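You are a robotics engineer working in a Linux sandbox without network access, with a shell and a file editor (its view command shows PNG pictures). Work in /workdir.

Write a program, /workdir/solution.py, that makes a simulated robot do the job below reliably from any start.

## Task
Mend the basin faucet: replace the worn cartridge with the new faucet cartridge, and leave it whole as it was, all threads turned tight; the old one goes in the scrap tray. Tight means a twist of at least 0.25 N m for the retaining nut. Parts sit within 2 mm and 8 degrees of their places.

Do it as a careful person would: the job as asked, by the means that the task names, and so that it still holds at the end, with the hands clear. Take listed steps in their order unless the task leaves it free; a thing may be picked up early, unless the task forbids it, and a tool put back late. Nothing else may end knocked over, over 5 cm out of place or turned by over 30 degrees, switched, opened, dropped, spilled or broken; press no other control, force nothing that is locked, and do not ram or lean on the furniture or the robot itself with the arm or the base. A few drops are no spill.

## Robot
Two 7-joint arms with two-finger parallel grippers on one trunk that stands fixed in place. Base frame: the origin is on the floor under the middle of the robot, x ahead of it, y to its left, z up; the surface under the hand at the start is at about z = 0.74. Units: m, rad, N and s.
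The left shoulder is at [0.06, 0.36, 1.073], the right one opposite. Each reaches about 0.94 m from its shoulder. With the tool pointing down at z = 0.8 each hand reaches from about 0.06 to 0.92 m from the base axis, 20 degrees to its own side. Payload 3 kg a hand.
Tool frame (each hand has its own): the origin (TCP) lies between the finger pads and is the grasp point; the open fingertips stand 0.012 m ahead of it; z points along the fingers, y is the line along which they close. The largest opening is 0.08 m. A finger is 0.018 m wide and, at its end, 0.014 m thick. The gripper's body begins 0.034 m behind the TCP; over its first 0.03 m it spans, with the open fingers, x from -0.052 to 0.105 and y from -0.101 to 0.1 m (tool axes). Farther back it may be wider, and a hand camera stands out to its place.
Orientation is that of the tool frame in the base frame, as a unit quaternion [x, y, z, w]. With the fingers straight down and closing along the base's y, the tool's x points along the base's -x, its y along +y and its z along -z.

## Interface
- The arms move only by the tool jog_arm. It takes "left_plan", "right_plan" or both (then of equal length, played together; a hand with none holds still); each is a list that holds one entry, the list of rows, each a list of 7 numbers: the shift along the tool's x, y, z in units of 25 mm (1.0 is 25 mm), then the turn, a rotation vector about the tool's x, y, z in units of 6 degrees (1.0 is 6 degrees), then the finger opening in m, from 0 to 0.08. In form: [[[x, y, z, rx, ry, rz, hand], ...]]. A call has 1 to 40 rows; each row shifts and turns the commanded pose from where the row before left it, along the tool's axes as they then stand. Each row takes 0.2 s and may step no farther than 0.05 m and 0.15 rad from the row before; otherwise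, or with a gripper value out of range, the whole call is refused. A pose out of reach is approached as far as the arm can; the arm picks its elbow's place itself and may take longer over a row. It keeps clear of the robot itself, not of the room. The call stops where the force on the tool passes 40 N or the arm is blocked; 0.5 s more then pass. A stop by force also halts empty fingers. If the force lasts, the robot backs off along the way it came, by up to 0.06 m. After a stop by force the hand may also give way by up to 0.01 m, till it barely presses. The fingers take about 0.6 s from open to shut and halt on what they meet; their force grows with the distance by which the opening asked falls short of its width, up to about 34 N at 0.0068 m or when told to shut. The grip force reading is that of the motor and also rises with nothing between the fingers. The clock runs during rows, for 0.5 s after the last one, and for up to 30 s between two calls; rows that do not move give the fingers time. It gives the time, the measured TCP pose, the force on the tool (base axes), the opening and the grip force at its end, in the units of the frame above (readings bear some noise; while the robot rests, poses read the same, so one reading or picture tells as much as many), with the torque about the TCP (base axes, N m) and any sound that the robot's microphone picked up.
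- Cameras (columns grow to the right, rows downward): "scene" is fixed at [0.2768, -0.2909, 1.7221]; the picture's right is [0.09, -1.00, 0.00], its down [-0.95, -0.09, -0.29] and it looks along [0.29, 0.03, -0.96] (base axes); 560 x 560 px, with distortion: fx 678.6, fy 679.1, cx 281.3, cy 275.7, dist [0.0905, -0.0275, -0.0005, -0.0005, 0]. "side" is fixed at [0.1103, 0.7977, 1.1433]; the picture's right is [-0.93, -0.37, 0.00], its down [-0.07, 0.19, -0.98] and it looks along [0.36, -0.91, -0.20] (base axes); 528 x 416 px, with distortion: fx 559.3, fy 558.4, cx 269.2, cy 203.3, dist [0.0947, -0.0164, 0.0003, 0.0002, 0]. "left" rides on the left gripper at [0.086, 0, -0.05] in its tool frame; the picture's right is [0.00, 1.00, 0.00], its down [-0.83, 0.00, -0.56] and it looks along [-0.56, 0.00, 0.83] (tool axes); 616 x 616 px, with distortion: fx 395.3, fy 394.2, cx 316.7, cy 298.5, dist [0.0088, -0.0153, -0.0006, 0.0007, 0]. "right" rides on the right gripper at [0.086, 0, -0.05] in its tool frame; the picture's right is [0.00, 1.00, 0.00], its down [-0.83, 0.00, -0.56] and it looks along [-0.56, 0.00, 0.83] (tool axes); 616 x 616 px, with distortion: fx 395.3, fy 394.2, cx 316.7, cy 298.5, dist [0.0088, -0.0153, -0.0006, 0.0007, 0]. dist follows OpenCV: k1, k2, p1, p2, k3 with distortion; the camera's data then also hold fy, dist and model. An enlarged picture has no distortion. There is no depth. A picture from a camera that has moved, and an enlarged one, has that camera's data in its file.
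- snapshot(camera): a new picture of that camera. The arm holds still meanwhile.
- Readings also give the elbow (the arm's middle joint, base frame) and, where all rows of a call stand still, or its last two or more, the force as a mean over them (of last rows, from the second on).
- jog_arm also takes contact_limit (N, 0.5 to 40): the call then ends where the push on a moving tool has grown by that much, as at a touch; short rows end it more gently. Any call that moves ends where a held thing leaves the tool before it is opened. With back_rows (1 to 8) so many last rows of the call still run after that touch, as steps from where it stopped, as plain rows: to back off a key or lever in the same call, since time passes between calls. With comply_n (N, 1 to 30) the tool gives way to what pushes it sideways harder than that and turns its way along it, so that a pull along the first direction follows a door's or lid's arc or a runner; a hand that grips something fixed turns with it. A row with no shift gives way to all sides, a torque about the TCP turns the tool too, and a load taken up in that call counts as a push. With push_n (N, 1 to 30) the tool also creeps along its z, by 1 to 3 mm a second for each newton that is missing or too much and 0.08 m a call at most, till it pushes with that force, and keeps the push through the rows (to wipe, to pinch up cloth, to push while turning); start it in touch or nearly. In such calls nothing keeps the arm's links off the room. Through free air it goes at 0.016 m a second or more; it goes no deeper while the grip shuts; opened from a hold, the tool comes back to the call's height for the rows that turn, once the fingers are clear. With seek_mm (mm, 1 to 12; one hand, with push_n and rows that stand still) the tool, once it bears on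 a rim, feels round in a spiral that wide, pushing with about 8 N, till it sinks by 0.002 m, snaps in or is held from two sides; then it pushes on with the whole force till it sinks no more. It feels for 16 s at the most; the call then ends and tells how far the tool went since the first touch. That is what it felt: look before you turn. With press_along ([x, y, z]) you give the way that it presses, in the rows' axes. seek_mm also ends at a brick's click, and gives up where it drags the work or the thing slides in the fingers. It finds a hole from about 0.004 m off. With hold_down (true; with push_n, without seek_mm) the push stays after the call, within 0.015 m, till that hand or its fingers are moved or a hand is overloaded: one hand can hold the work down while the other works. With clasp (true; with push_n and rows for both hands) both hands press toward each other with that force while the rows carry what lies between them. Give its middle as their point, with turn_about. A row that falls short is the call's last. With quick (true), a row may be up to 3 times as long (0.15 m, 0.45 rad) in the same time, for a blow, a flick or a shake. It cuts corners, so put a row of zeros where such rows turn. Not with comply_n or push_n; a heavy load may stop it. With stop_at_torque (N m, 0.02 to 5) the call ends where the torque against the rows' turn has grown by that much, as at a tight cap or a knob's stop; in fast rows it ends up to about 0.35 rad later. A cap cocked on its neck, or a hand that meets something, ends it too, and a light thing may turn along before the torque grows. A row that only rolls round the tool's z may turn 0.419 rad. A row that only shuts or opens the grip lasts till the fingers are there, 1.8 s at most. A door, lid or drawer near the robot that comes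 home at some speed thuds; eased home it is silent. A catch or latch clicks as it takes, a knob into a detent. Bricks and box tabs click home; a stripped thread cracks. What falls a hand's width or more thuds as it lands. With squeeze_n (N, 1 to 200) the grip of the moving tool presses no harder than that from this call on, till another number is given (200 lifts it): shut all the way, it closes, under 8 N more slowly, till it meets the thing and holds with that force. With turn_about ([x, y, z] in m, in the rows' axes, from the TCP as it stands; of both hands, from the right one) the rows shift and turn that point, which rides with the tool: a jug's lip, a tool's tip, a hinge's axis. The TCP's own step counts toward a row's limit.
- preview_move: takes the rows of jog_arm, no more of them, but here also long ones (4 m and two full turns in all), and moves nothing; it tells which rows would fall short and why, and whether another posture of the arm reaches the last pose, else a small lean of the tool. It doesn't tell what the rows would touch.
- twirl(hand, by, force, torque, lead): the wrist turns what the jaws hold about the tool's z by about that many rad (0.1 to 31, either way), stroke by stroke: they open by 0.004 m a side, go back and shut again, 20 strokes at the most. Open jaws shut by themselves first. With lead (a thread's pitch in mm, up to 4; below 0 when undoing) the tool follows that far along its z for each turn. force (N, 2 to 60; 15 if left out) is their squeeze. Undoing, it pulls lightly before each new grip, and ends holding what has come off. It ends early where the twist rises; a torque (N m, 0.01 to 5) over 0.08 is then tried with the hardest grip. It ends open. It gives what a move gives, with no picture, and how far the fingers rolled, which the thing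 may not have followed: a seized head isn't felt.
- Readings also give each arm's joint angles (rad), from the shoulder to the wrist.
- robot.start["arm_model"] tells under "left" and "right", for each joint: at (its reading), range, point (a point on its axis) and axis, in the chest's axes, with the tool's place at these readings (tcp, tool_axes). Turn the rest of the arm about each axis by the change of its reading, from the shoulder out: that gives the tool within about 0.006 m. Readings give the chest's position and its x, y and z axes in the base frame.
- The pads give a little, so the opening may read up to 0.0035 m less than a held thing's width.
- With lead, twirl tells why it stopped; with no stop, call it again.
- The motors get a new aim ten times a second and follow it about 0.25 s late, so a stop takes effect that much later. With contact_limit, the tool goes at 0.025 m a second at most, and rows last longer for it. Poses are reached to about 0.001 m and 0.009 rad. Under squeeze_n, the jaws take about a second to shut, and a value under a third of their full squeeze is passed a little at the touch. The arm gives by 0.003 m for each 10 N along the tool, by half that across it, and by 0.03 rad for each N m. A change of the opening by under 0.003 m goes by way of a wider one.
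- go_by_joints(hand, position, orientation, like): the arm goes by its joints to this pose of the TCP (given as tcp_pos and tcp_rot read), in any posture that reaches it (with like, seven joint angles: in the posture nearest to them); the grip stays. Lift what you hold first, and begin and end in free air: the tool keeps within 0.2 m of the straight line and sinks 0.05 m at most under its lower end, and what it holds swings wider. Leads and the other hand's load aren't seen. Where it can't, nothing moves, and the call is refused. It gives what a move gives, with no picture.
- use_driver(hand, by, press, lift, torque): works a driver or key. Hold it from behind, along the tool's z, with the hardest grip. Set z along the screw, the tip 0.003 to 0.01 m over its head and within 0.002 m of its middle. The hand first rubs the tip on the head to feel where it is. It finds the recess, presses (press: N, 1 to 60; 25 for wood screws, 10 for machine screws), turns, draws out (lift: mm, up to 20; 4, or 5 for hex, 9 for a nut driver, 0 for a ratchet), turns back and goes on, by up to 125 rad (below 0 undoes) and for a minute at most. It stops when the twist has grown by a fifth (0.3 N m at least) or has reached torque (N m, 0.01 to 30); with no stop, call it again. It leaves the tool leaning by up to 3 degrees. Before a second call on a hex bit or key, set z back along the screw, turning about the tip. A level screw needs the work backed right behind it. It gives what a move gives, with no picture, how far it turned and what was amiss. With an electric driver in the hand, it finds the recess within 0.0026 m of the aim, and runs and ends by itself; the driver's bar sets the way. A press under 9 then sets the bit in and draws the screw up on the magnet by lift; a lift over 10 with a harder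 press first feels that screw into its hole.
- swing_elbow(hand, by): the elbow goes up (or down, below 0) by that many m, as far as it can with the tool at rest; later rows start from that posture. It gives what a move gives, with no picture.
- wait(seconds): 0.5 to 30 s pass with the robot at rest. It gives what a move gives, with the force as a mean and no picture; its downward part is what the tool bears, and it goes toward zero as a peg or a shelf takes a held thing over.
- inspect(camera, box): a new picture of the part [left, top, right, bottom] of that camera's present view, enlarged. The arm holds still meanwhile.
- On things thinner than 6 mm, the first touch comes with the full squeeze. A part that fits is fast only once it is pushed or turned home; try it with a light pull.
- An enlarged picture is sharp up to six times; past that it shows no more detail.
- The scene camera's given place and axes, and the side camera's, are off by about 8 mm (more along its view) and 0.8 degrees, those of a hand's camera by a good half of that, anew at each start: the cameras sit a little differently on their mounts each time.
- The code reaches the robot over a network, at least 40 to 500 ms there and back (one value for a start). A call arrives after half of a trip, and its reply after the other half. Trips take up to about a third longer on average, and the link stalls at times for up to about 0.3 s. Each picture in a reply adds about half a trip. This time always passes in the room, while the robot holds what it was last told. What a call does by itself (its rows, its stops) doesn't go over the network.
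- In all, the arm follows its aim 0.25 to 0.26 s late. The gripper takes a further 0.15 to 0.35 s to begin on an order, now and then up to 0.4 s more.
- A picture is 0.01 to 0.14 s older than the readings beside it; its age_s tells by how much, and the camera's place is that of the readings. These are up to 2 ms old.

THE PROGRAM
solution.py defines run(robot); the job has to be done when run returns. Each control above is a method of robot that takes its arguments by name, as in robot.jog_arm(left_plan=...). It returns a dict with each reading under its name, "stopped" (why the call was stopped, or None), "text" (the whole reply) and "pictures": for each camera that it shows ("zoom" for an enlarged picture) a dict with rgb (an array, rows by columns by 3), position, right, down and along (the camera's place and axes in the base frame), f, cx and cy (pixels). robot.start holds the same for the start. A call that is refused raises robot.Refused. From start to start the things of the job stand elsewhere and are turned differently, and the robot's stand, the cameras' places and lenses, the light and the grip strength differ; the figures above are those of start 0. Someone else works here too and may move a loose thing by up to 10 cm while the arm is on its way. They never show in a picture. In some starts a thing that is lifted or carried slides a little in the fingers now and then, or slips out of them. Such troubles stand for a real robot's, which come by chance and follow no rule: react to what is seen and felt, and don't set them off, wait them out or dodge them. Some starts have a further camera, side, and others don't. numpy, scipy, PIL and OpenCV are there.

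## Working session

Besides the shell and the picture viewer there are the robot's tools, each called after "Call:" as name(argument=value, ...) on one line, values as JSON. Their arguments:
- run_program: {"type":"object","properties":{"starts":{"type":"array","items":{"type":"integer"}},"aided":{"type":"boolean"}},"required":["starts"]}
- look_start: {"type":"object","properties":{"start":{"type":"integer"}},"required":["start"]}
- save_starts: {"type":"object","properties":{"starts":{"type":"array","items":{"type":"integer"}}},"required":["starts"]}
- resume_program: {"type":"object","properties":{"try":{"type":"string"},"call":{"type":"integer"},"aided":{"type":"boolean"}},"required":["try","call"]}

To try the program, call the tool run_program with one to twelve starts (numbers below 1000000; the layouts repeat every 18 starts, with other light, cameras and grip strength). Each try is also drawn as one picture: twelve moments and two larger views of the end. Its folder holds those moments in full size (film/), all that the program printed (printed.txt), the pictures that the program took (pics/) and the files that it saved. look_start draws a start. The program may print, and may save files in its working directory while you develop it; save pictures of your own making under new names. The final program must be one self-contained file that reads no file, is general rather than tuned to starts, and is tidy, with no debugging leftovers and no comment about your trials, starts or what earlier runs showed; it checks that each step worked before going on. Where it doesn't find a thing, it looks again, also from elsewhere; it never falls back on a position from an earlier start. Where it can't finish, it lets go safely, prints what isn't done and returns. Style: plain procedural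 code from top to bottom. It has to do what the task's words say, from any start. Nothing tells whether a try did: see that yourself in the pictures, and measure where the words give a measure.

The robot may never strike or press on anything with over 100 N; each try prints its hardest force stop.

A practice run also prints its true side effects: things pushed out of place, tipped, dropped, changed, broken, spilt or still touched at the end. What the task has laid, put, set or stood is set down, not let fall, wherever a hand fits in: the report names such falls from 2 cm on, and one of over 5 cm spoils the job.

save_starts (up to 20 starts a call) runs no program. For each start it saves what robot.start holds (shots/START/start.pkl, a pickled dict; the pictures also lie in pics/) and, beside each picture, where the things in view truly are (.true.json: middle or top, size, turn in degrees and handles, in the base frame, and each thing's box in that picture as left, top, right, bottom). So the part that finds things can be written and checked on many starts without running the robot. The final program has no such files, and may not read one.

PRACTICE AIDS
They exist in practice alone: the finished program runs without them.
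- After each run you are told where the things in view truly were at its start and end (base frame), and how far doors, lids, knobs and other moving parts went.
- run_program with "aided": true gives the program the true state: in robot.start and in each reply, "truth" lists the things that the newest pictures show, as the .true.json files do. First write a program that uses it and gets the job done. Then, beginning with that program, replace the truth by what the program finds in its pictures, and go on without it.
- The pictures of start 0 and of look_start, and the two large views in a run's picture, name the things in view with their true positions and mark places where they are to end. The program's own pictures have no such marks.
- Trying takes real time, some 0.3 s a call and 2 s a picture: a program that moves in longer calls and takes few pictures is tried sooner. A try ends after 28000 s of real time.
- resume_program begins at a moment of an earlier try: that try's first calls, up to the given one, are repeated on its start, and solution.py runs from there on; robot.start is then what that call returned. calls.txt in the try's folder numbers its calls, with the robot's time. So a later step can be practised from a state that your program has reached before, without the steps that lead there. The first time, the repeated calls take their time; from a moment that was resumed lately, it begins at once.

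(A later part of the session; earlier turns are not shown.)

```bash
cd /workdir && wc -l dev/p/*.py dev/z_dev.py && cat dev/p/a_head.py dev/p/b_cam.py
```

```text
  111 dev/p/a_head.py
  139 dev/p/b_cam.py
  148 dev/p/c_move.py
  119 dev/p/d_map.py
  119 dev/p/e_faucet.py
  276 dev/p/f_find.py
  227 dev/p/g_handle.py
  195 dev/p/h_job.py
  112 dev/z_dev.py
 1446 total
"""Replaces the cartridge of a basin faucet with one hand, guided by that hand's camera."""
from contextlib import suppress
from types import SimpleNamespace

import cv2
import numpy as np
from scipy.optimize import least_squares
from scipy.spatial.transform import Rotation

UP = np.array([0.0, 0.0, 1.0])
FINGERTIP = 0.012
WRIST_RANGE = 1.9
ELBOW_ROOM = 0.035
DOT_GAP, DOT_RADIUS = 0.006, 0.0025
HUB_HEIGHT = 0.0247
LEVER_SEAT, NUT_SEAT, CARTRIDGE_SEAT = 0.124, 0.087, 0.070
PLATE, TRAY_FLOOR = (0.041, 0.073, 0.018), 0.004
CAMERA_PLACE = np.array([0.086, 0.0, -0.05])
LIKENESS = 0.6
THREAD_PITCH, THREAD_LENGTH = 0.0015, 0.0045
STROKE, TIGHT = np.radians(100), 0.5
FINGER_ROOM = 0.022
PITCHES = np.arange(-8, 6) / 10
NUDGES = np.array([(0, 0), (0, 0), (1, 0), (-1, 0), (0, 0.8), (0, -0.8), (0, 0), (1.8, 0), (-1.8, 0)]) / 1000
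CELL, MAP_SIZE = 0.004, 280


class GiveUp(Exception):
    """The job cannot go on."""


class Slipped(Exception):
    """The part has left the fingers, or no longer sits well in them."""


# ---------------------------------------------------------------- shapes
# A thing is a list of convex solids. Its origin is the middle of its foot, x points to its front, z up.

def turned_solid(*profile):
    """A round solid through the (radius, height) pairs."""
    angles = np.linspace(0, 2 * np.pi, 32, endpoint=False)
    return np.array([[r * np.cos(a), r * np.sin(a), z] for r, z in profile for a in angles])


def drum(radius, bottom, top, bevel=0.0):
    return turned_solid((radius - bevel, bottom), (radius, bottom + bevel), (radius, top - bevel), (radius - bevel, top))


def block(xs, ys, zs, rise=0.0):
    return np.array([[x, y, z + rise * (x == xs[1])] for x in xs for y in ys for z in zs])


def thing(name, solids, **more):
    return SimpleNamespace(name=name, solids=solids, position=None, axes=np.eye(3), **more)


def make_things(job):
    job.faucet = thing("faucet", [
        block((-0.041, 0.041), (-0.073, 0.073), (0, 0.018)), block((-0.012, 0.012), (-0.091, 0.091), (0, 0.006)),
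        drum(0.026, 0, 0.084), drum(0.0215, 0.084, 0.093),
        block((0.02, 0.114), (-0.012, 0.012), (0.045, 0.069), 0.012)])
    job.tray = thing("scrap tray", [
        block((-0.075, 0.075), (-0.06, 0.06), (0, 0.004)),
        *[block((-0.075, 0.075), (0.056 * side, 0.06 * side), (0, 0.035)) for side in (-1, 1)],
        *[block((0.071 * side, 0.075 * side), (-0.06, 0.06), (0, 0.035)) for side in (-1, 1)]],
        colour="red", coloured=[block((-0.075, 0.075), (-0.06, 0.06), (0, 0.035))], pale=[],
        hold=0, middle=0.02, radius=0.07)
    job.lever = thing("lever", [
        turned_solid((0.021, 0), (0.021, 0.016), (0.012, HUB_HEIGHT)),
        block((0.012, 0.082), (-0.0105, 0.0105), (0.017, 0.022), 0.0095)],
        seat=LEVER_SEAT, slack=0.004, hold=0.014, width=0.042, radius=0.021, middle=0.012)
    ring = [drum(0.027, 0, 0.024, 0.0005)]
    job.nut = thing("nut", ring, colour="brass", coloured=ring, pale=[],
                    seat=NUT_SEAT, slack=0.0066, hold=0.018, width=0.054, radius=0.027, middle=0.012)
    body = [drum(0.0175, 0, 0.038, 0.0008), drum(0.012, 0.036, 0.05, 0.0008),
            block((0.015, 0.0205), (-0.003, 0.003), (0.016, 0.036))]
    stem = [block((-0.0045, 0.0045), (-0.0045, 0.0045), (0.05, 0.066))]
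    job.old, job.new = [thing(name, body + stem, colour=colour, coloured=coloured, pale=pale, seat=CARTRIDGE_SEAT,
                              slack=0.003, hold=0.063, width=0.009, radius=0.0175, middle=0.024)
                        for name, colour, coloured, pale in (("worn cartridge", "brown", body + stem, []),
                                                            ("new cartridge", "blue", body, stem))]
    job.parts = [job.lever, job.nut, job.old, job.new]


def placed(solids, position, axes):
    return [position + solid @ axes.T for solid in solids]


def heading(yaw):
    return np.array([np.cos(yaw), np.sin(yaw), 0.0])


def yaw_of(direction):
    return np.arctan2(direction[1], direction[0])


def wrap(angle):
    return (angle + np.pi) % (2 * np.pi) - np.pi


def turned(rotation_vector):
    return Rotation.from_rotvec(rotation_vector).as_matrix()


def turn_between(axes, other_axes):
    return Rotation.from_matrix(axes.T @ other_axes).as_rotvec()


def downward(yaw, pitch=0.0):
    """Tool axes: fingers down, the camera looking toward yaw. Pitch above 0 leans the fingers that way."""
    return Rotation.from_euler("ZY", [yaw, np.pi - pitch]).as_matrix()


# ---------------------------------------------------------------- pictures

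def as_view(picture):
    """A picture as an ideal pinhole view."""
    f, cx, cy = picture["f"], picture["cx"], picture["cy"]
    rgb = np.ascontiguousarray(picture["rgb"])
    if "dist" in picture:
        lens = np.array([[f, 0, cx], [0, picture.get("fy", f), cy], [0, 0, 1.0]])
        ideal = np.array([[f, 0, cx], [0, f, cy], [0, 0, 1.0]])
        rgb = cv2.undistort(rgb, lens, np.array(picture["dist"], float), None, ideal)
    axes = np.array([picture["right"], picture["down"], picture["along"]], float)
    return SimpleNamespace(rgb=rgb, f=f, centre=np.array([cx, cy], float), axes=axes,
                           position=np.array(picture["position"], float))


def corrected(view, mount):
    """The view with its camera shifted and turned on its mount."""
    result = SimpleNamespace(**vars(view))
    result.position = view.position + mount[:3] @ view.axes
    result.axes = turned(mount[3:]) @ view.axes
    return result


def project(view, points):
    local = (np.asarray(points) - view.position) @ view.axes.T
    return view.centre + view.f * local[..., :2] / np.maximum(local[..., 2:], 1e-3)


def at_height(view, pixels, z):
    """Where the rays through the pixels meet the level z."""
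    flat = (np.asarray(pixels, float) - view.centre) / view.f
    rays = flat @ view.axes[:2] + view.axes[2]
    return view.position + rays * (z - view.position[2]) / np.minimum(rays[..., 2:], -0.02)


def scale_at(view, point):
    """Pixels to the metre at that point."""
    return view.f / max((point - view.position) @ view.axes[2], 0.02)


def dot_pairs(view, scale):
    """Red and blue dots side by side, clearest first, as (clearness, red pixel, blue pixel)."""
    logs = np.log(view.rgb.astype(np.float32) + 12)
    radius = DOT_RADIUS * scale
    size = 2 * int(radius) + 3
    found = []
    for tint in (logs[..., 0] - logs[..., 1], logs[..., 2] - (logs[..., 0] + logs[..., 1]) / 2):
        blob = cv2.GaussianBlur(tint, (0, 0), 0.55 * radius) - cv2.GaussianBlur(tint, (0, 0), 1.6 * radius)
        rows, columns = np.nonzero((blob == cv2.dilate(blob, np.ones((size, size)))) & (blob > 0.06))
        best = np.argsort(-blob[rows, columns])[:300]
        found.append((tint, np.c_[columns, rows][best], blob[rows, columns][best]))
    (red, reds, red_strength), (blue, blues, blue_strength) = found
    gaps = np.linalg.norm(reds[:, None] - blues[None], axis=2) / (DOT_GAP * scale)
    ring = np.exp(1j * np.linspace(0, 2 * np.pi, 24, endpoint=False))
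    pairs = []
    for i, j in zip(*np.nonzero((gaps > 0.45) & (gaps < 1.6))):
        one, other = complex(*reds[i]), complex(*blues[j])
        around = (one + other) / 2 + (other - one) * (1.35 * ring.real + 0.85j * ring.imag)
        around = np.c_[around.real, around.imag]
        if around.min() < 1 or (around > np.array(red.shape[::-1]) - 2).any():
            continue
        red_ground, blue_ground = sample(red, around), sample(blue, around)
        clearness = min(red[reds[i][1], reds[i][0]] - np.percentile(red_ground, 90),
                        blue[blues[j][1], blues[j][0]] - np.percentile(blue_ground, 90))
        clearness -= red_ground.std() + blue_ground.std()
        if clearness > 0.08:
            pairs.append((clearness, blob_middle(red - np.median(red_ground), reds[i], radius),
                          blob_middle(blue - np.median(blue_ground), blues[j], radius)))
    return sorted(pairs, key=lambda pair: -pair[0])


def sample(image, pixels):
    pixels = np.asarray(pixels, np.float32)
    flat = pixels.reshape(-1, 1, 2)
    values = [cv2.remap(image, flat[i:i + 30000], None, cv2.INTER_LINEAR, borderMode=cv2.BORDER_REPLICATE)
              for i in range(0, len(flat), 30000)]
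    return np.concatenate(values).reshape(pixels.shape[:-1] + image.shape[2:])


def blob_middle(tint, pixel, radius):
    steps = np.linspace(-1.5, 1.5, 31) * radius
    offsets = np.stack(np.meshgrid(steps, steps), -1).reshape(-1, 2)
    offsets = offsets[np.linalg.norm(offsets, axis=1) <= 1.5 * radius]
    middle = np.array(pixel, float)
    for _ in range(4):
        values = sample(tint, middle + offsets)
        weights = np.clip(values / max(np.percentile(values, 92), 1e-3), 0.3, 0.7) - 0.3
        middle = middle + weights @ offsets / max(weights.sum(), 1e-6)
    return middle


def look(job, point=None, reach=0.06):
    """A view through the working hand's camera; with a point, an enlarged one of what lies round it."""
    view = corrected(as_view(job.robot.snapshot(camera=job.hand)["pictures"][job.hand]), job.mount)
    if point is not None:
        view = corrected(enlarge(job, job.hand, view, point, reach), job.mount)
    half = reading(job, "grip_width") / 2
    fingers = [block((-x, x), (side * (half + inner), side * (half + outer)), zs) for side in (-1, 1)
               for x, inner, outer, zs in ((0.0105, 0, 0.017, (-0.034, 0.0135)), (0.016, 0.005, 0.045, (-0.05, -0.008)))]
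    view.hidden = shadow(view, placed(fingers, *tool_pose(job)))
    return view


def shadow(view, solids):
    """The pixels that the solids cover."""
    mask = np.zeros(view.rgb.shape[:2], np.uint8)
    for solid in solids:
        cv2.fillConvexPoly(mask, cv2.convexHull(np.int32(np.clip(project(view, solid), -20000, 20000))), 1)
    return cv2.dilate(mask, np.ones((5, 5)))


def enlarge(job, camera, view, point, reach):
    size = np.array(view.rgb.shape[1::-1])
    half = int(np.clip(reach * scale_at(view, point), 45, size.min() // 2))
    u, v = np.clip(project(view, point), half, size - half).astype(int).tolist()
    return as_view(job.robot.inspect(camera=camera, box=[u - half, v - half, u + half, v + half])["pictures"]["zoom"])


def tints(view):
    """Redness and blueness of each pixel, whatever its brightness."""
    logs = np.log(cv2.GaussianBlur(view.rgb.astype(np.float32), (0, 0), 0.8) + 6)
    return logs[..., [0, 2]] - logs[..., [1]]


def shade(job, view, colour):
    """How surely each pixel has that colour, from 0 to 1."""
    red, blue = np.moveaxis(tints(view) - job.table_tint, 2, 0)
    excess = {"table": [(0.11 - np.hypot(red, blue)) * 3],
              "red": [red - 0.52, blue + 0.16],
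              "blue": [blue - 0.6 * red - 0.24],
              "brass": [-blue - 0.3, red + 0.05, 0.62 - red],
              "brown": [red - blue - 0.27, (blue + 0.38) * 3, (0.25 - 0.35 * red - blue) * 2]}[colour]
    return np.float32(np.clip(0.5 + np.min(excess, axis=0) / 0.24, 0, 1))


def in_picture(view, pixels):
    return ((pixels > 2) & (pixels < np.array(view.rgb.shape[1::-1]) - 3)).all(-1)
```

```bash
cd /workdir && cat dev/p/c_move.py dev/p/d_map.py dev/p/e_faucet.py
```

```text
# ---------------------------------------------------------------- moving

def reading(job, name):
    return np.array(job.last[job.hand + "_" + name])


def tool_pose(job):
    return reading(job, "tcp_pos"), Rotation.from_quat(reading(job, "tcp_rot")).as_matrix()


def use_hand(job, hand):
    job.hand = hand
    job.aim, job.aim_axes = tool_pose(job)
    job.opening = float(np.clip(reading(job, "grip_width"), 0, 0.08))


def rows_between(start, start_axes, end, end_axes, opening, step, turn_step):
    """Rows along a straight line, eased in and out."""
    turn = turn_between(start_axes, end_axes)
    count = max(1, int(np.ceil(max(np.linalg.norm(end - start) / step, np.linalg.norm(turn) / turn_step))))
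    shares = np.ones(count)
    if np.linalg.norm(end - start) > 0.012 and step > 0.006:
        shares = np.r_[0.4, np.ones(max(count - 1, 1)), 0.5, 0.15]
    rows, axes = [], start_axes
    for share in shares / shares.sum():
        rows.append([*(axes.T @ (end - start) * share / 0.025), *(turn * share / np.radians(6)), opening])
        axes = axes @ turned(turn * share)
    return rows


def roll_rows(angle, step, opening):
    count = max(1, int(np.ceil(abs(angle) / step)))
    return [[0, 0, 0, 0, 0, angle / count / np.radians(6), opening]] * count


def jog(job, rows, **options):
    """Plays rows and keeps track of the commanded pose; tells why they were stopped, or None."""
    for first in range(0, len(rows), 40):
        batch = [[float(value) for value in row] for row in rows[first:first + 40]]
        job.last = job.robot.jog_arm(**{job.hand + "_plan": [batch]}, **options)
        for row in batch:
            job.aim = job.aim + job.aim_axes @ np.array(row[:3]) * 0.025
            job.aim_axes = job.aim_axes @ turned(np.array(row[3:6]) * np.radians(6))
        position, axes = tool_pose(job)
        turn = turn_between(job.aim_axes, axes)
        astray = np.linalg.norm(position - job.aim) > 0.003 or np.linalg.norm(turn) > 0.025
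        trust = 1 if job.last["stopped"] or astray else 0.3
        job.aim, job.aim_axes = job.aim + trust * (position - job.aim), job.aim_axes @ turned(trust * turn)
        if job.held and reading(job, "grip_width") < job.held_width - 0.005:
            raise Slipped
        if job.last["stopped"]:
            return job.last["stopped"]
    return None


def move(job, *poses, step=0.035, turn_step=0.14, **options):
    """Straight lines through the poses, each (position, axes)."""
    rows, start, start_axes = [], job.aim, job.aim_axes
    for end, end_axes in poses:
        rows += rows_between(start, start_axes, end, end_axes, job.opening, step, turn_step)
        start, start_axes = end, end_axes
    return jog(job, rows, **options)


def shift(job, by, **options):
    return move(job, (job.aim + by, job.aim_axes), **options)


def settle(job, position, axes):
    """Goes to a pose near by, and again while the hand is found off it."""
    for _ in range(3):
        move(job, (position, axes), step=0.005)
        now, now_axes = tool_pose(job)
        if np.linalg.norm((position - now)[:2]) < 0.0012 and np.linalg.norm(turn_between(now_axes, axes)) < 0.015:
            break


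def set_fingers(job, opening):
    job.opening = opening
    jog(job, [[0, 0, 0, 0, 0, 0, opening]])
    return float(reading(job, "grip_width"))


def lower_to(job, z, force=4.0, step=0.003):
    """Goes straight down until something is touched or z is reached; tells whether it touched."""
    return bool(shift(job, UP * (z - job.aim[2]), step=step, contact_limit=force))


def shoulder(job, hand):
    start = job.robot.start
    return start["chest position"] + np.array(start["arm_model"][hand]["point"][1]) @ start["chest axes"]


def arm_at(job, angles):
    """How far the elbow stands out beyond the shoulder at these joint angles, and the tool's Jacobian."""
    model = job.robot.start["arm_model"][job.hand]
    rotation, offset, points, axes = np.eye(3), np.zeros(3), [], []
    for point, axis, change in zip(model["point"], model["axis"], angles - model["at"]):
        points.append(rotation @ point + offset)
        axes.append(rotation @ axis)
        turn = turned(axes[-1] * change)
        rotation, offset = turn @ rotation, turn @ (offset - points[-1]) + points[-1]
    levers = np.cross(axes, rotation @ model["tcp"] + offset - points)
    chest = np.array(job.robot.start["chest axes"])
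    return (points[3][1] - points[0][1]) * np.sign(points[0][1]), np.hstack([levers @ chest, axes @ chest]).T


def elbow_swing(job, angles, poses):
    """How far the elbow will stand out at the most on the way through the poses."""
    start, start_axes, most = job.aim, job.aim_axes, arm_at(job, angles)[0]
    for end, end_axes in poses:
        change = np.r_[end - start, start_axes @ turn_between(start_axes, end_axes)]
        count = 1 + int(np.linalg.norm(change[:3]) / 0.025 + np.linalg.norm(change[3:]) / 0.25)
        for _ in range(count):
            angles = angles + np.linalg.pinv(arm_at(job, angles)[1], 0.01) @ change / count
        most = max(most, arm_at(job, angles)[0])
        start, start_axes = end, end_axes
    return most


def keep_elbow_in(job, poses):
    """In free air: shifts the elbow so that on the coming way it keeps off what stands beside the robot."""
    now = reading(job, "joint angles")
    best = elbow_swing(job, now, poses), now
    if best[0] <= ELBOW_ROOM:
        return
    for side in (-1, 1):
        angles = now
        for _ in range(7):
            idle = np.linalg.svd(arm_at(job, angles)[1])[2][-1]
            angles = angles + 0.12 * side * np.sign(idle[0]) * idle
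            swing = max(elbow_swing(job, angles, poses), ELBOW_ROOM - 0.012)
            if swing < best[0] - 0.002:
                best = swing, angles
    if best[1] is not now:
        job.last = job.robot.go_by_joints(hand=job.hand, position=job.aim.tolist(), like=best[1].tolist(),
                                          orientation=Rotation.from_matrix(job.aim_axes).as_quat().tolist())
        job.aim, job.aim_axes = tool_pose(job)


def fly(job, *poses, step=0.035):
    """A move through free air, which nothing should stop."""
    keep_elbow_in(job, [*poses, (poses[-1][0] - 0.04 * UP, poses[-1][1])])
    stopped = move(job, *poses, step=step)
    if stopped:
        raise GiveUp("the arm was stopped on its way: " + stopped)


# ---------------------------------------------------------------- room on the table

def cells(job, points):
    return (np.asarray(points)[..., :2] - job.corner) / CELL


def map_table(job, views):
    """Heights of what stands about: space is empty where some picture shows the table through it."""
    levels = np.arange(0, 0.28, 0.01)
    grid = job.corner + CELL * np.stack(np.meshgrid(np.arange(MAP_SIZE), np.arange(MAP_SIZE)), -1)
    empty = np.zeros((len(levels), MAP_SIZE, MAP_SIZE), bool)
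    bare = np.zeros((MAP_SIZE, MAP_SIZE), np.uint8)
    for view in views:
        table = shade(job, view, "table") > 0.5
        clear = table | (shade(job, view, "red") > 0.5) | (shade(job, view, "blue") > 0.5)
        masks = cv2.morphologyEx(np.uint8(np.dstack([table, clear])), cv2.MORPH_CLOSE, np.ones((5, 5)))
        masks = cv2.morphologyEx(masks, cv2.MORPH_OPEN, np.ones((11, 11)))
        for index, level in enumerate(levels):
            points = np.dstack([grid, np.full(bare.shape, job.table + level)])
            seen = cv2.remap(masks, np.float32(project(view, points)), None, cv2.INTER_NEAREST)
            empty[index] |= seen[..., 1] > 0
            if index == 0:
                bare |= seen[..., 0]
    _, labels, stats, _ = cv2.connectedComponentsWithStats(cv2.morphologyEx(bare, cv2.MORPH_OPEN, np.ones((5, 5))))
    bare = np.uint8(labels == 1 + stats[1:, cv2.CC_STAT_AREA].argmax())
    top = cv2.fillConvexPoly(np.zeros_like(bare), cv2.convexHull(cv2.findNonZero(bare)), 1)
    job.edge_distance = cv2.distanceTransform(top, cv2.DIST_L2, 5) * CELL
    heights = np.float32(np.where(empty.any(0), levels[empty.argmax(0)], levels[-1]))
    depth = cv2.distanceTransform(np.uint8(heights > 0), cv2.DIST_L2, 5) * CELL
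    heights = np.minimum(heights, np.maximum(0.088, 2 * depth))
    faucet = footprint(job, placed(job.faucet.solids, job.faucet.position, job.faucet.axes))
    heights[(job.edge_distance < 0.02) | (cv2.dilate(faucet, np.ones((9, 9))) > 0)] = 0
    beside_robot = (grid - job.top[:2]) @ job.outward[:2] > 0.19
    heights[(job.edge_distance == 0) & beside_robot] = 0.15
    job.heights = cv2.morphologyEx(heights, cv2.MORPH_OPEN, np.ones((3, 3)))


def footprint(job, solids):
    heights = np.zeros((MAP_SIZE, MAP_SIZE), np.float32)
    for solid in solids:
        outline = cv2.convexHull(np.int32(np.round(cells(job, solid))))
        top = float(solid[:, 2].max() - job.table)
        heights = np.maximum(heights, cv2.fillConvexPoly(np.zeros_like(heights), outline, top))
    return heights


def height_map(job, spread, without=()):
    """Heights of all things but those named and the held one, each widened by spread."""
    solids = []
    for item in (job.faucet, job.tray, *job.parts):
        if item.position is not None and all(item is not other for other in (job.held, *without)):
            solids += placed(item.solids, item.position, item.axes)
    size = 2 * round(spread / CELL) + 1
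    return cv2.dilate(np.maximum(job.heights, footprint(job, solids)),
                      cv2.getStructuringElement(cv2.MORPH_ELLIPSE, (size, size)))


def lattice(xs, ys, zs):
    return np.stack(np.meshgrid(xs, ys, zs), -1).reshape(-1, 3)


def hand_points(opening):
    """Points on the side of the hand that may meet something, in tool axes."""
    points = [lattice(np.linspace(-0.052, 0.105, 17), np.linspace(-0.101, 0.101, 21), [-0.034]),
              lattice([-0.06, 0.11], np.linspace(-0.101, 0.101, 11), [-0.064, -0.1])]
    for z, thickness in ((FINGERTIP, 0.014), (-0.008, 0.017), (-0.022, 0.024)):
        ys = opening / 2 + np.linspace(0, thickness, 3)
        points.append(lattice([-0.009, 0, 0.009], np.r_[ys, -ys], [z]))
    return np.vstack(points)


def part_points(part, position, axes):
    """Points all over a part."""
    points = []
    for solid in placed(part.solids, position, axes):
        half = len(solid) // 2
        ends = solid[:half:1 + half // 16], solid[half::1 + half // 16]
        points += [ends[0] + share * (ends[1] - ends[0]) for share in np.linspace(0, 1, 6)]
    return np.vstack(points)


def map_value(job, grid, points):
    index = np.clip(np.int32(np.round(cells(job, points))), 0, MAP_SIZE - 1)
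    return grid[index[..., 1], index[..., 0]]


def clearance(job, heights, points, position, axes):
    """How far these points of the tool are above whatever is under them."""
    points = position + points @ axes.T
    return (points[:, 2] - job.table - map_value(job, heights, points)).min()


def travel(job, goal, axes):
    """Goes to the goal, or to the lowest safe place above it. What it holds stays as low as it can."""
    heights = height_map(job, 0.012)
    points = hand_points(job.held_width if job.held else job.opening)
    if job.held:
        points = np.vstack([points, part_points(job.held, *job.in_hand)])
    neutral = downward(job.neutral)
    first, last = turn_between(neutral, job.aim_axes), turn_between(neutral, axes)
    count = 2 + int(max(np.linalg.norm((goal - job.aim)[:2]) / 0.008, np.linalg.norm(last - first) / 0.07))
    path = [(job.aim + share * (goal - job.aim), neutral @ turned(first + share * (last - first)))
            for share in np.linspace(0, 1, count)]
    margin = 0.018 if job.held else 0.012
    floors = np.array([pose[0][2] - clearance(job, heights, points, *pose) + margin for pose in path])
    floors[0], floors[-1] = max(floors[0], job.aim[2]), max(floors[-1], goal[2])
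    levels = np.minimum(np.maximum.accumulate(floors), np.maximum.accumulate(floors[::-1])[::-1])
    levels = np.maximum(levels[1:], levels[:-1]) if job.held else np.full(count - 1, floors.max())
    poses, begin = [], 0
    for end in range(1, count):
        if end in (count // 2, count - 1) and np.linalg.norm(last - first) > 2 or end == count - 1 \
                or np.ptp(levels[begin:end + 1]) > 0.015:
            level = levels[begin:end].max()
            poses += [(np.r_[path[i][0][:2], level], path[i][1]) for i in (begin, end)]
            begin = end
    poses.append((np.r_[goal[:2], floors[-1]], axes))
    fly(job, *poses, step=0.022 if job.held else 0.035)


# ---------------------------------------------------------------- the faucet

def draw_back(job, hand):
    """Takes a hand up and back toward its shoulder."""
    use_hand(job, hand)
    home = shoulder(job, hand)
    high = np.r_[job.aim[:2], max(job.aim[2], home[2] + 0.08)]
    fly(job, (high, job.aim_axes), (home * [1, 1, 0] + 0.33 * heading(yaw_of(high - home)) + high * UP, job.aim_axes))


def spot_lever(job, camera, picture):
    """The middle and yaw of the red and blue dots on the lever, checked in an enlarged picture; or None."""
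    level = job.table + LEVER_SEAT + HUB_HEIGHT
    view = as_view(picture)
    for _, red, blue in dot_pairs(view, scale_at(view, at_height(view, view.centre, level)))[:4]:
        guess = at_height(view, (red + blue) / 2, level)
        close = enlarge(job, camera, view, guess, 0.04)
        for _, red, blue in dot_pairs(close, scale_at(close, guess))[:1]:
            red, blue = at_height(close, [red, blue], level)
            if abs(np.linalg.norm(red - blue) / DOT_GAP - 1) < 0.2:
                return (red + blue) / 2, yaw_of(red - blue) - np.pi / 2
    return None


def find_faucet(job):
    found = spot_lever(job, "scene", job.robot.start["pictures"]["scene"])
    if not found:
        for hand in ("left", "right"):
            draw_back(job, hand)
        found = spot_lever(job, "scene", job.robot.snapshot(camera="scene")["pictures"]["scene"])
    for hand, inward in (("left", -1), ("right", 1)):
        for reach, bearing in ((0.36, 0), (0.52, 0), (0.42, 0.5 * inward)):
            if not found:
                use_hand(job, hand)
                place = shoulder(job, hand) * [1, 1, 0] + reach * heading(bearing) + UP * (job.table + 0.36)
                fly(job, (place, downward(bearing)))
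                found = spot_lever(job, hand, job.robot.snapshot(camera=hand)["pictures"][hand])
                draw_back(job, hand)
    if not found:
        raise GiveUp("the faucet was not found")
    job.top, job.yaw = found
    hand, idle = sorted(("left", "right"), key=lambda side: np.linalg.norm(shoulder(job, side) - job.top))
    draw_back(job, idle)
    use_hand(job, hand)
    job.neutral = yaw_of(job.top - shoulder(job, hand))


def fit_camera(job, sights, height_doubt):
    """Solves for the camera's error on its mount and the lever's dots, from pictures of them from several sides."""
    def misfit(x):
        dots = x[6:9] + np.outer([0.5, -0.5], heading(x[9] + np.pi / 2)) * DOT_GAP
        errors = [(project(corrected(view, x[:6]), dots) - pixels) / scale_at(view, job.top) / 0.0001
                  for view, pixels in sights]
        return np.r_[np.ravel(errors), x[:3] / 0.005, x[3:6] / 0.008, (x[8] - job.top[2]) / height_doubt]

    x = least_squares(misfit, np.r_[job.mount, job.top, job.yaw], x_scale=0.001, loss="soft_l1", f_scale=2).x
    job.mount, job.top, job.yaw = x[:6], x[6:9], x[9]


def measure_faucet(job):
    """Looks at the lever from several sides and touches it. Gives the pictures."""
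    views, sights = [], []
    job.opening = 0.08
    over = job.top - 0.02 * heading(job.yaw)
    fly(job, (np.r_[over[:2], max(job.aim[2], over[2] + 0.15)], downward(job.yaw)))
    for ahead, height, turn in ((-0.01, 0.11, 0), (0, 0.08, -1.1), (0, 0.05, -1.1), (-0.03, 0.05, 0),
                                (0, 0.05, 1.1), (0, 0.08, 1.1)):
        yaw = job.neutral + np.clip(wrap(job.yaw - job.neutral) + turn, -WRIST_RANGE, WRIST_RANGE)
        fly(job, (job.top + ahead * heading(job.yaw) + height * UP, downward(yaw)))
        view = as_view(job.robot.snapshot(camera=job.hand)["pictures"][job.hand])
        views.append(view)
        scale = scale_at(view, job.top)
        for _, red, blue in dot_pairs(view, scale):
            if np.linalg.norm(red - project(corrected(view, job.mount), job.top)) < 0.04 * scale:
                sights.append((view, np.array([red, blue])))
                fit_camera(job, sights, 0.01)
                break
    if len(sights) < 4:
        raise GiveUp("the lever's dots were not seen from near")
    job.opening = 0
    fly(job, (job.top + 0.03 * UP, downward(job.yaw)))
    if not lower_to(job, job.top[2] - 0.012, force=3, step=0.0012):
        raise GiveUp("the lever was not felt")
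    job.top[2] = tool_pose(job)[0][2] - FINGERTIP
    shift(job, 0.04 * UP)
    fit_camera(job, sights, 0.0001)
    job.table = job.top[2] - LEVER_SEAT - HUB_HEIGHT
    job.corner = job.top[:2] - CELL * MAP_SIZE / 2
    job.outward = heading(job.yaw + np.pi / 2) * np.sign(heading(job.yaw + np.pi / 2) @ job.top)
    job.faucet.position, job.faucet.axes = np.r_[job.top[:2], job.table], turned(UP * (job.yaw + np.pi))
    for part in (job.lever, job.nut, job.old):
        seat(job, part)
    return [corrected(view, job.mount) for view in views]


def seat(job, part):
    part.position, part.axes = job.faucet.position + UP * part.seat, job.faucet.axes


def survey(job):
    """Pictures of the table in front of the faucet and beside it."""
    views = []
    job.opening = 0.08
    for inward in (-0.02, 0.2):
        place = job.faucet.position - 0.15 * heading(job.yaw) - inward * job.outward + 0.28 * UP
        fly(job, (np.r_[job.aim[:2], place[2]], job.aim_axes), (place, downward(job.yaw)))
        views.append(look(job))
    return views


def learn_table_colour(job, views):
    values = []
    around = job.faucet.position + lattice(np.linspace(0.05, 0.2, 20), np.linspace(-0.2, 0.2, 40), [0]) @ job.faucet.axes.T
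    for view in views:
        pixels = project(view, around)
        values.append(sample(tints(view), pixels[in_picture(view, pixels)]))
    job.table_tint = np.median(np.vstack(values), axis=0)
```

```bash
cd /workdir && cat dev/p/f_find.py
```

```text
# ---------------------------------------------------------------- fitting a shape to a picture

def depth_inside(view, solids, pixels):
    """By how many pixels each pixel lies inside the outline of the solids."""
    depth = np.full(len(pixels), -1e4)
    for solid in solids:
        corners = project(view, solid)
        corners = corners[cv2.convexHull(np.float32(corners), returnPoints=False)[:, 0]]
        normals = (np.roll(corners, -1, axis=0) - corners)[:, ::-1] * [-1, 1]
        normals /= np.linalg.norm(normals, axis=1, keepdims=True) + 1e-9
        depth = np.maximum(depth, (pixels @ normals.T - (corners * normals).sum(1)).min(1))
    return depth


def outline_depth(view, item, pose, pixels):
    return np.minimum(depth_inside(view, placed(item.coloured, *pose), pixels),
                      -depth_inside(view, placed(item.pale, *pose), pixels))


def pixels_round(view, item, pose, margin, stride):
    corners = project(view, np.vstack(placed(item.solids, *pose)))
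    low, high = np.clip([corners.min(0) - margin, corners.max(0) + margin], -300, 900)
    return lattice(np.arange(low[0], high[0] + 1, stride), np.arange(low[1], high[1] + 1, stride), [0])[:, :2]


def visible(view, pixels):
    columns, rows = np.clip(pixels, 0, np.array(view.hidden.shape[::-1]) - 1).astype(int).T
    return in_picture(view, pixels) & (view.hidden[rows, columns] == 0)


def edge_points(view, image, item, pose, reach):
    """The sharpest edges of the image within reach of the thing's outline. A mask counts where it falls outward."""
    stride = max(1.0, item.radius * scale_at(view, pose[0]) / 30)
    pixels = pixels_round(view, item, pose, stride, stride)
    depth = outline_depth(view, item, pose, pixels)
    pixels, depth = pixels[np.abs(depth) < stride / 2], depth[np.abs(depth) < stride / 2]
    if len(pixels) == 0:
        return pixels
    inward = np.stack([outline_depth(view, item, pose, pixels + nudge) - depth for nudge in 0.1 * np.eye(2)], 1) / 0.1
    steps = np.linspace(-1, 1, 49) * max(reach * scale_at(view, pose[0]), 2.5)
    lines = pixels[:, None] + (steps - depth[:, None])[..., None] * inward[:, None]
    values = sample(image, lines)
    rise = values[:, 6:] - values[:, :-6]
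    rise = np.linalg.norm(rise, axis=2) if image.ndim == 3 else cv2.blur(rise, (5, 1))
    best = rise.argmax(1)
    points = lines[np.arange(len(lines)), best + 3]
    sharp = rise.max(1) > 0.2 * np.percentile(rise.max(1), 80)
    return points[(best > 0) & (best < rise.shape[1] - 1) & sharp & visible(view, points)]


def fit_pose(view, mask, item, pose, frame, doubt, reach):
    """Moves the pose till the thing's outline lies on the edges of the mask, then on those of the picture.
    Doubt tells how far it may be off along and about the frame's axes."""
    doubt = np.array(doubt, float)
    pivot = pose[0] + pose[1][:, 2] * item.hold

    def moved(x):
        change = doubt.copy()
        change[doubt > 0] *= x
        turn = turned(frame @ change[3:])
        return pivot + frame @ change[:3] + turn @ (pose[0] - pivot), turn @ pose[1]

    def misfit(x, points, allowance):
        errors = outline_depth(view, item, moved(x), points) / scale_at(view, pivot) / allowance
        return np.r_[errors / (1 + errors ** 2) ** 0.25 * allowance / 0.0002 * np.sqrt(30 / len(points)), x]

    x = np.zeros((doubt > 0).sum())
    picture = cv2.GaussianBlur(np.float32(view.rgb), (0, 0), 0.7)
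    for image, span in ((mask, reach), (mask, reach / 2), (mask, 0.003), (picture, 0.001), (picture, 0.0007)):
        points = edge_points(view, image, item, moved(x), span)
        if len(points) > 20:
            x = least_squares(misfit, x, args=(points, span / 4), method="lm", max_nfev=60, xtol=1e-3, ftol=1e-3).x
    return moved(x)


def agreement(view, mask, item, pose, fineness=20):
    """How well the thing in this pose explains the mask, from 0 to 1. It is low too if little of it is in sight."""
    scale = scale_at(view, pose[0])
    pixels = pixels_round(view, item, pose, 0.008 * scale, max(1, item.radius * scale / fineness))
    depth, shown = outline_depth(view, item, pose, pixels), visible(view, pixels)
    inside, seen = (depth > 0) & shown, (sample(mask, pixels) > 0.5) & shown & (depth > -0.008 * scale)
    return (inside & seen).sum() / max((inside | seen).sum(), 0.4 * (depth > 0).sum(), 1)


def best_pose(view, mask, item, poses, fineness=20):
    return max(poses, key=lambda pose: agreement(view, mask, item, pose, fineness))


# ---------------------------------------------------------------- finding things

def screened(job, view, item):
    """The view, knowing what else may hide a thing on the table."""
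    solids = [solid for other in (job.faucet, job.tray, *job.parts) if other is not item and other.position is not None
              for solid in placed(other.solids, *(held_pose(job) if other is job.held else (other.position, other.axes)))]
    result = SimpleNamespace(**vars(view))
    result.hidden = view.hidden | shadow(view, [solid for solid in solids if solid[:, 2].max() > job.table + 0.033])
    return result


def held_pose(job):
    position, axes = tool_pose(job)
    return position + axes @ job.in_hand[0], axes @ job.in_hand[1]


def in_tray(job, point):
    return job.tray.position is not None and \
        (np.abs((point - job.tray.position) @ job.tray.axes)[:2] < [0.068, 0.053]).all()


def resting_poses(job, item, centre, lying, yaws):
    """The thing standing or lying with its middle over that point, turned to each yaw."""
    on_plate = (np.abs((centre - job.faucet.position) @ job.faucet.axes)[:2] < PLATE[:2]).all()
    level = job.table + (0 if item is job.tray else PLATE[2] if on_plate else TRAY_FLOOR * in_tray(job, centre))
    centre = np.r_[centre[:2], level + (item.radius if lying else item.middle)]
    all_axes = [turned(UP * yaw) @ turned([0, np.pi / 2 * lying, 0]) for yaw in yaws]
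    return [(centre - item.middle * axes[:, 2], axes) for axes in all_axes]


def middle_of(item, pose=None):
    position, axes = pose or (item.position, item.axes)
    return position + item.middle * axes[:, 2]


def spot(job, item, view):
    """Notes where the view shows the thing on the table; tells whether it does."""
    if item is job.lever:
        return spot_dots(job, view)
    view, mask = screened(job, view, item), shade(job, view, item.colour)
    blobs = cv2.morphologyEx(np.uint8(mask > 0.5), cv2.MORPH_OPEN, np.ones((3, 3)))
    _, _, stats, middles = cv2.connectedComponentsWithStats(blobs)
    best = LIKENESS, None
    for area, pixel in zip(stats[1:, cv2.CC_STAT_AREA], middles[1:]):
        centre = at_height(view, pixel, job.table + item.middle)
        offset = (centre - job.faucet.position) @ job.faucet.axes
        if not 0.25 < area / np.pi / (item.radius * scale_at(view, centre)) ** 2 < 4 \
                or offset[0] < -0.1 or np.linalg.norm(offset) > 0.45:
            continue
        for lying in ((False,) if item is job.tray else (False, True)):
            guess = centre
            for count, fineness, reach in ((12, 12, 0.6 * item.radius), (36, 40, 0.25 * item.radius)):
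                poses = resting_poses(job, item, guess, lying, np.arange(count) * 2 * np.pi / count)
                pose = fit_pose(view, mask, item, best_pose(view, mask, item, poses, fineness), np.eye(3),
                                [0.03, 0.03, 0, 0, 0, 0.3], reach)
                guess = middle_of(item, pose)
            score = agreement(view, mask, item, pose) - 0.05 * lying
            if score > best[0] and stands_free(job, view, item, pose):
                best = score, pose
            if score > 0.88:
                break
    if best[1]:
        item.position, item.axes = best[1]
    return bool(best[1])


def stands_free(job, view, item, pose):
    """Whether the table or the tray shows round the thing, as it does not round a printed picture."""
    scale = scale_at(view, pose[0])
    pixels = pixels_round(view, item, pose, 0.025 * scale, 4)
    depth = depth_inside(view, placed(item.solids, *pose), pixels) / scale
    pixels = pixels[(depth < -0.003) & (depth > -0.025) & visible(view, pixels)]
    ground = np.maximum(shade(job, view, "table"), shade(job, view, "red"))
    return len(pixels) > 0 and sample(ground, pixels).mean() > 0.15


def dots_at(view, level, near, within):
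    """The lever's pose, if its dots show at that level near that point."""
    for _, red, blue in dot_pairs(view, scale_at(view, np.r_[near[:2], level])):
        red, blue = at_height(view, [red, blue], level)
        size = np.linalg.norm(red - blue) / DOT_GAP
        if abs(size - 1) < 0.2 and np.linalg.norm(((red + blue) / 2 - near)[:2]) < within:
            return (red + blue) / 2 - HUB_HEIGHT * UP, turned(UP * (yaw_of(red - blue) + np.pi / 2))
    return None


def spot_dots(job, view):
    level = job.table + HUB_HEIGHT
    pose = dots_at(view, level, at_height(view, view.centre, level), 0.3)
    if pose is None or (pose[0] - job.faucet.position) @ job.faucet.axes[:, 0] < -0.07:
        return False
    job.lever.position, job.lever.axes = resting_poses(job, job.lever, pose[0], False, [0])[0][0], pose[1]
    return True


def overlook(job, point, height):
    """Brings the camera straight over the point."""
    heights, points = height_map(job, 0.012), hand_points(0.08)
    now = yaw_of(-job.aim_axes[:, 0])
    options = []
    for yaw in wrist_yaws(job, np.radians(20)):
        axes = downward(yaw, -0.35)
        position = np.r_[point[:2], job.table + height] - axes @ CAMERA_PLACE
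        cost = 0.01 * abs(wrap(yaw - now)) + 0.015 * (yaw - job.neutral) ** 2
        options.append((cost - min(clearance(job, heights, points, position, axes), 0.06), position, axes))
    job.opening = 0.08
    travel(job, *min(options, key=lambda option: option[0])[1:])


def find(job, item):
    """Looks for a thing on the table, first where it was and then from other places, and measures it from above."""
    front = job.faucet.position - 0.12 * heading(job.yaw)
    points = [front + offset for offset in (0, -0.2 * job.outward, 0.1 * job.outward,
                                            0.13 * heading(job.yaw) - 0.2 * job.outward, 0.15 * heading(job.yaw))]
    if item.position is not None:
        points.insert(0, middle_of(item))
    for index, point in enumerate(points):
        overlook(job, point, 0.33 if index else 0.26)
        for _ in range(3):
            if not spot(job, item, look(job)):
                break
            if np.linalg.norm((middle_of(item) - point)[:2]) < 0.012:
                if spot(job, item, look(job, middle_of(item), 2.5 * item.radius)):
                    return
                break
            point = middle_of(item)
            overlook(job, point, 0.26)
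    raise GiveUp("the " + item.name + " was not found")


def check_place(job, part):
    """Measures a part again from near by, at the height where it stands; tells whether it is still there."""
    if part is job.lever:
        top = part.position + HUB_HEIGHT * UP
        pose = dots_at(look(job, top, 0.025), top[2], top, 0.008)
    else:
        view = look(job)
        mask = shade(job, view, part.colour)
        view = view if on_axis(job, part) else screened(job, view, part)
        pose = fit_pose(view, mask, part, (part.position, part.axes), np.eye(3), [0.005, 0.005, 0, 0, 0, 0], 0.005)
        pose = pose if agreement(view, mask, part, pose) > LIKENESS else None
    if pose:
        part.position, part.axes = pose
    return bool(pose)


def on_axis(job, part):
    return np.linalg.norm((part.position - job.faucet.position)[:2]) < 0.012 and part.position[2] > job.table + 0.05


def find_on_faucet(job, part):
    """Looks whether the part is on the faucet, and notes how it sits; gives its height above its seat, or None."""
    job.opening = 0.08
    lowest = job.faucet.position + UP * part.seat
    travel(job, lowest + UP * (part.hold + 0.06), downward(job.yaw))
    view = look(job, lowest + UP * part.middle, 0.055)
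    poses = [(lowest + UP * rise, job.faucet.axes) for rise in np.arange(0, 0.031, 0.003)]
    if part is job.lever:
        pose = dots_at(view, job.top[2], job.top, 0.02)
        if pose is None:
            return None
        along = (pose[0] - view.position) * [1, 1, 0]
        rise = (pose[0] - lowest) @ along / (along @ along) * (view.position[2] - job.top[2])
        pose = lowest + UP * rise, pose[1]
    else:
        mask = shade(job, view, part.colour)
        pose = fit_pose(view, mask, part, best_pose(view, mask, part, poses), np.eye(3),
                        [0.0005, 0.0005, 0.01, 0.02, 0.02, 0], 0.004)
        if agreement(view, mask, part, pose) < LIKENESS:
            return None
    part.position, part.axes = pose
    return pose[0][2] - lowest[2]


def measure_held(job):
    """Measures how the part sits in the fingers now. Tells whether that is well enough known to fit it."""
    part, (position, axes), expected = job.held, tool_pose(job), held_pose(job)
    if part is job.lever:
        top = expected[0] + HUB_HEIGHT * expected[1][:, 2]
        return dots_at(look(job, top, 0.025), top[2], top, 0.0004) is not None
    view = look(job)
    mask = shade(job, view, part.colour)
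    poses = [(expected[0] - UP * slide, expected[1]) for slide in np.arange(-0.012, 0.016, 0.002)]
    pose = fit_pose(view, mask, part, best_pose(view, mask, part, poses), axes, [0.0005, 0.001, 0.01, 0, 0.02, 0], 0.004)
    job.in_hand = axes.T @ (pose[0] - position), axes.T @ pose[1]
    return agreement(view, mask, part, pose) > 0.8 and job.in_hand[0][2] - part.hold < 0.008
```

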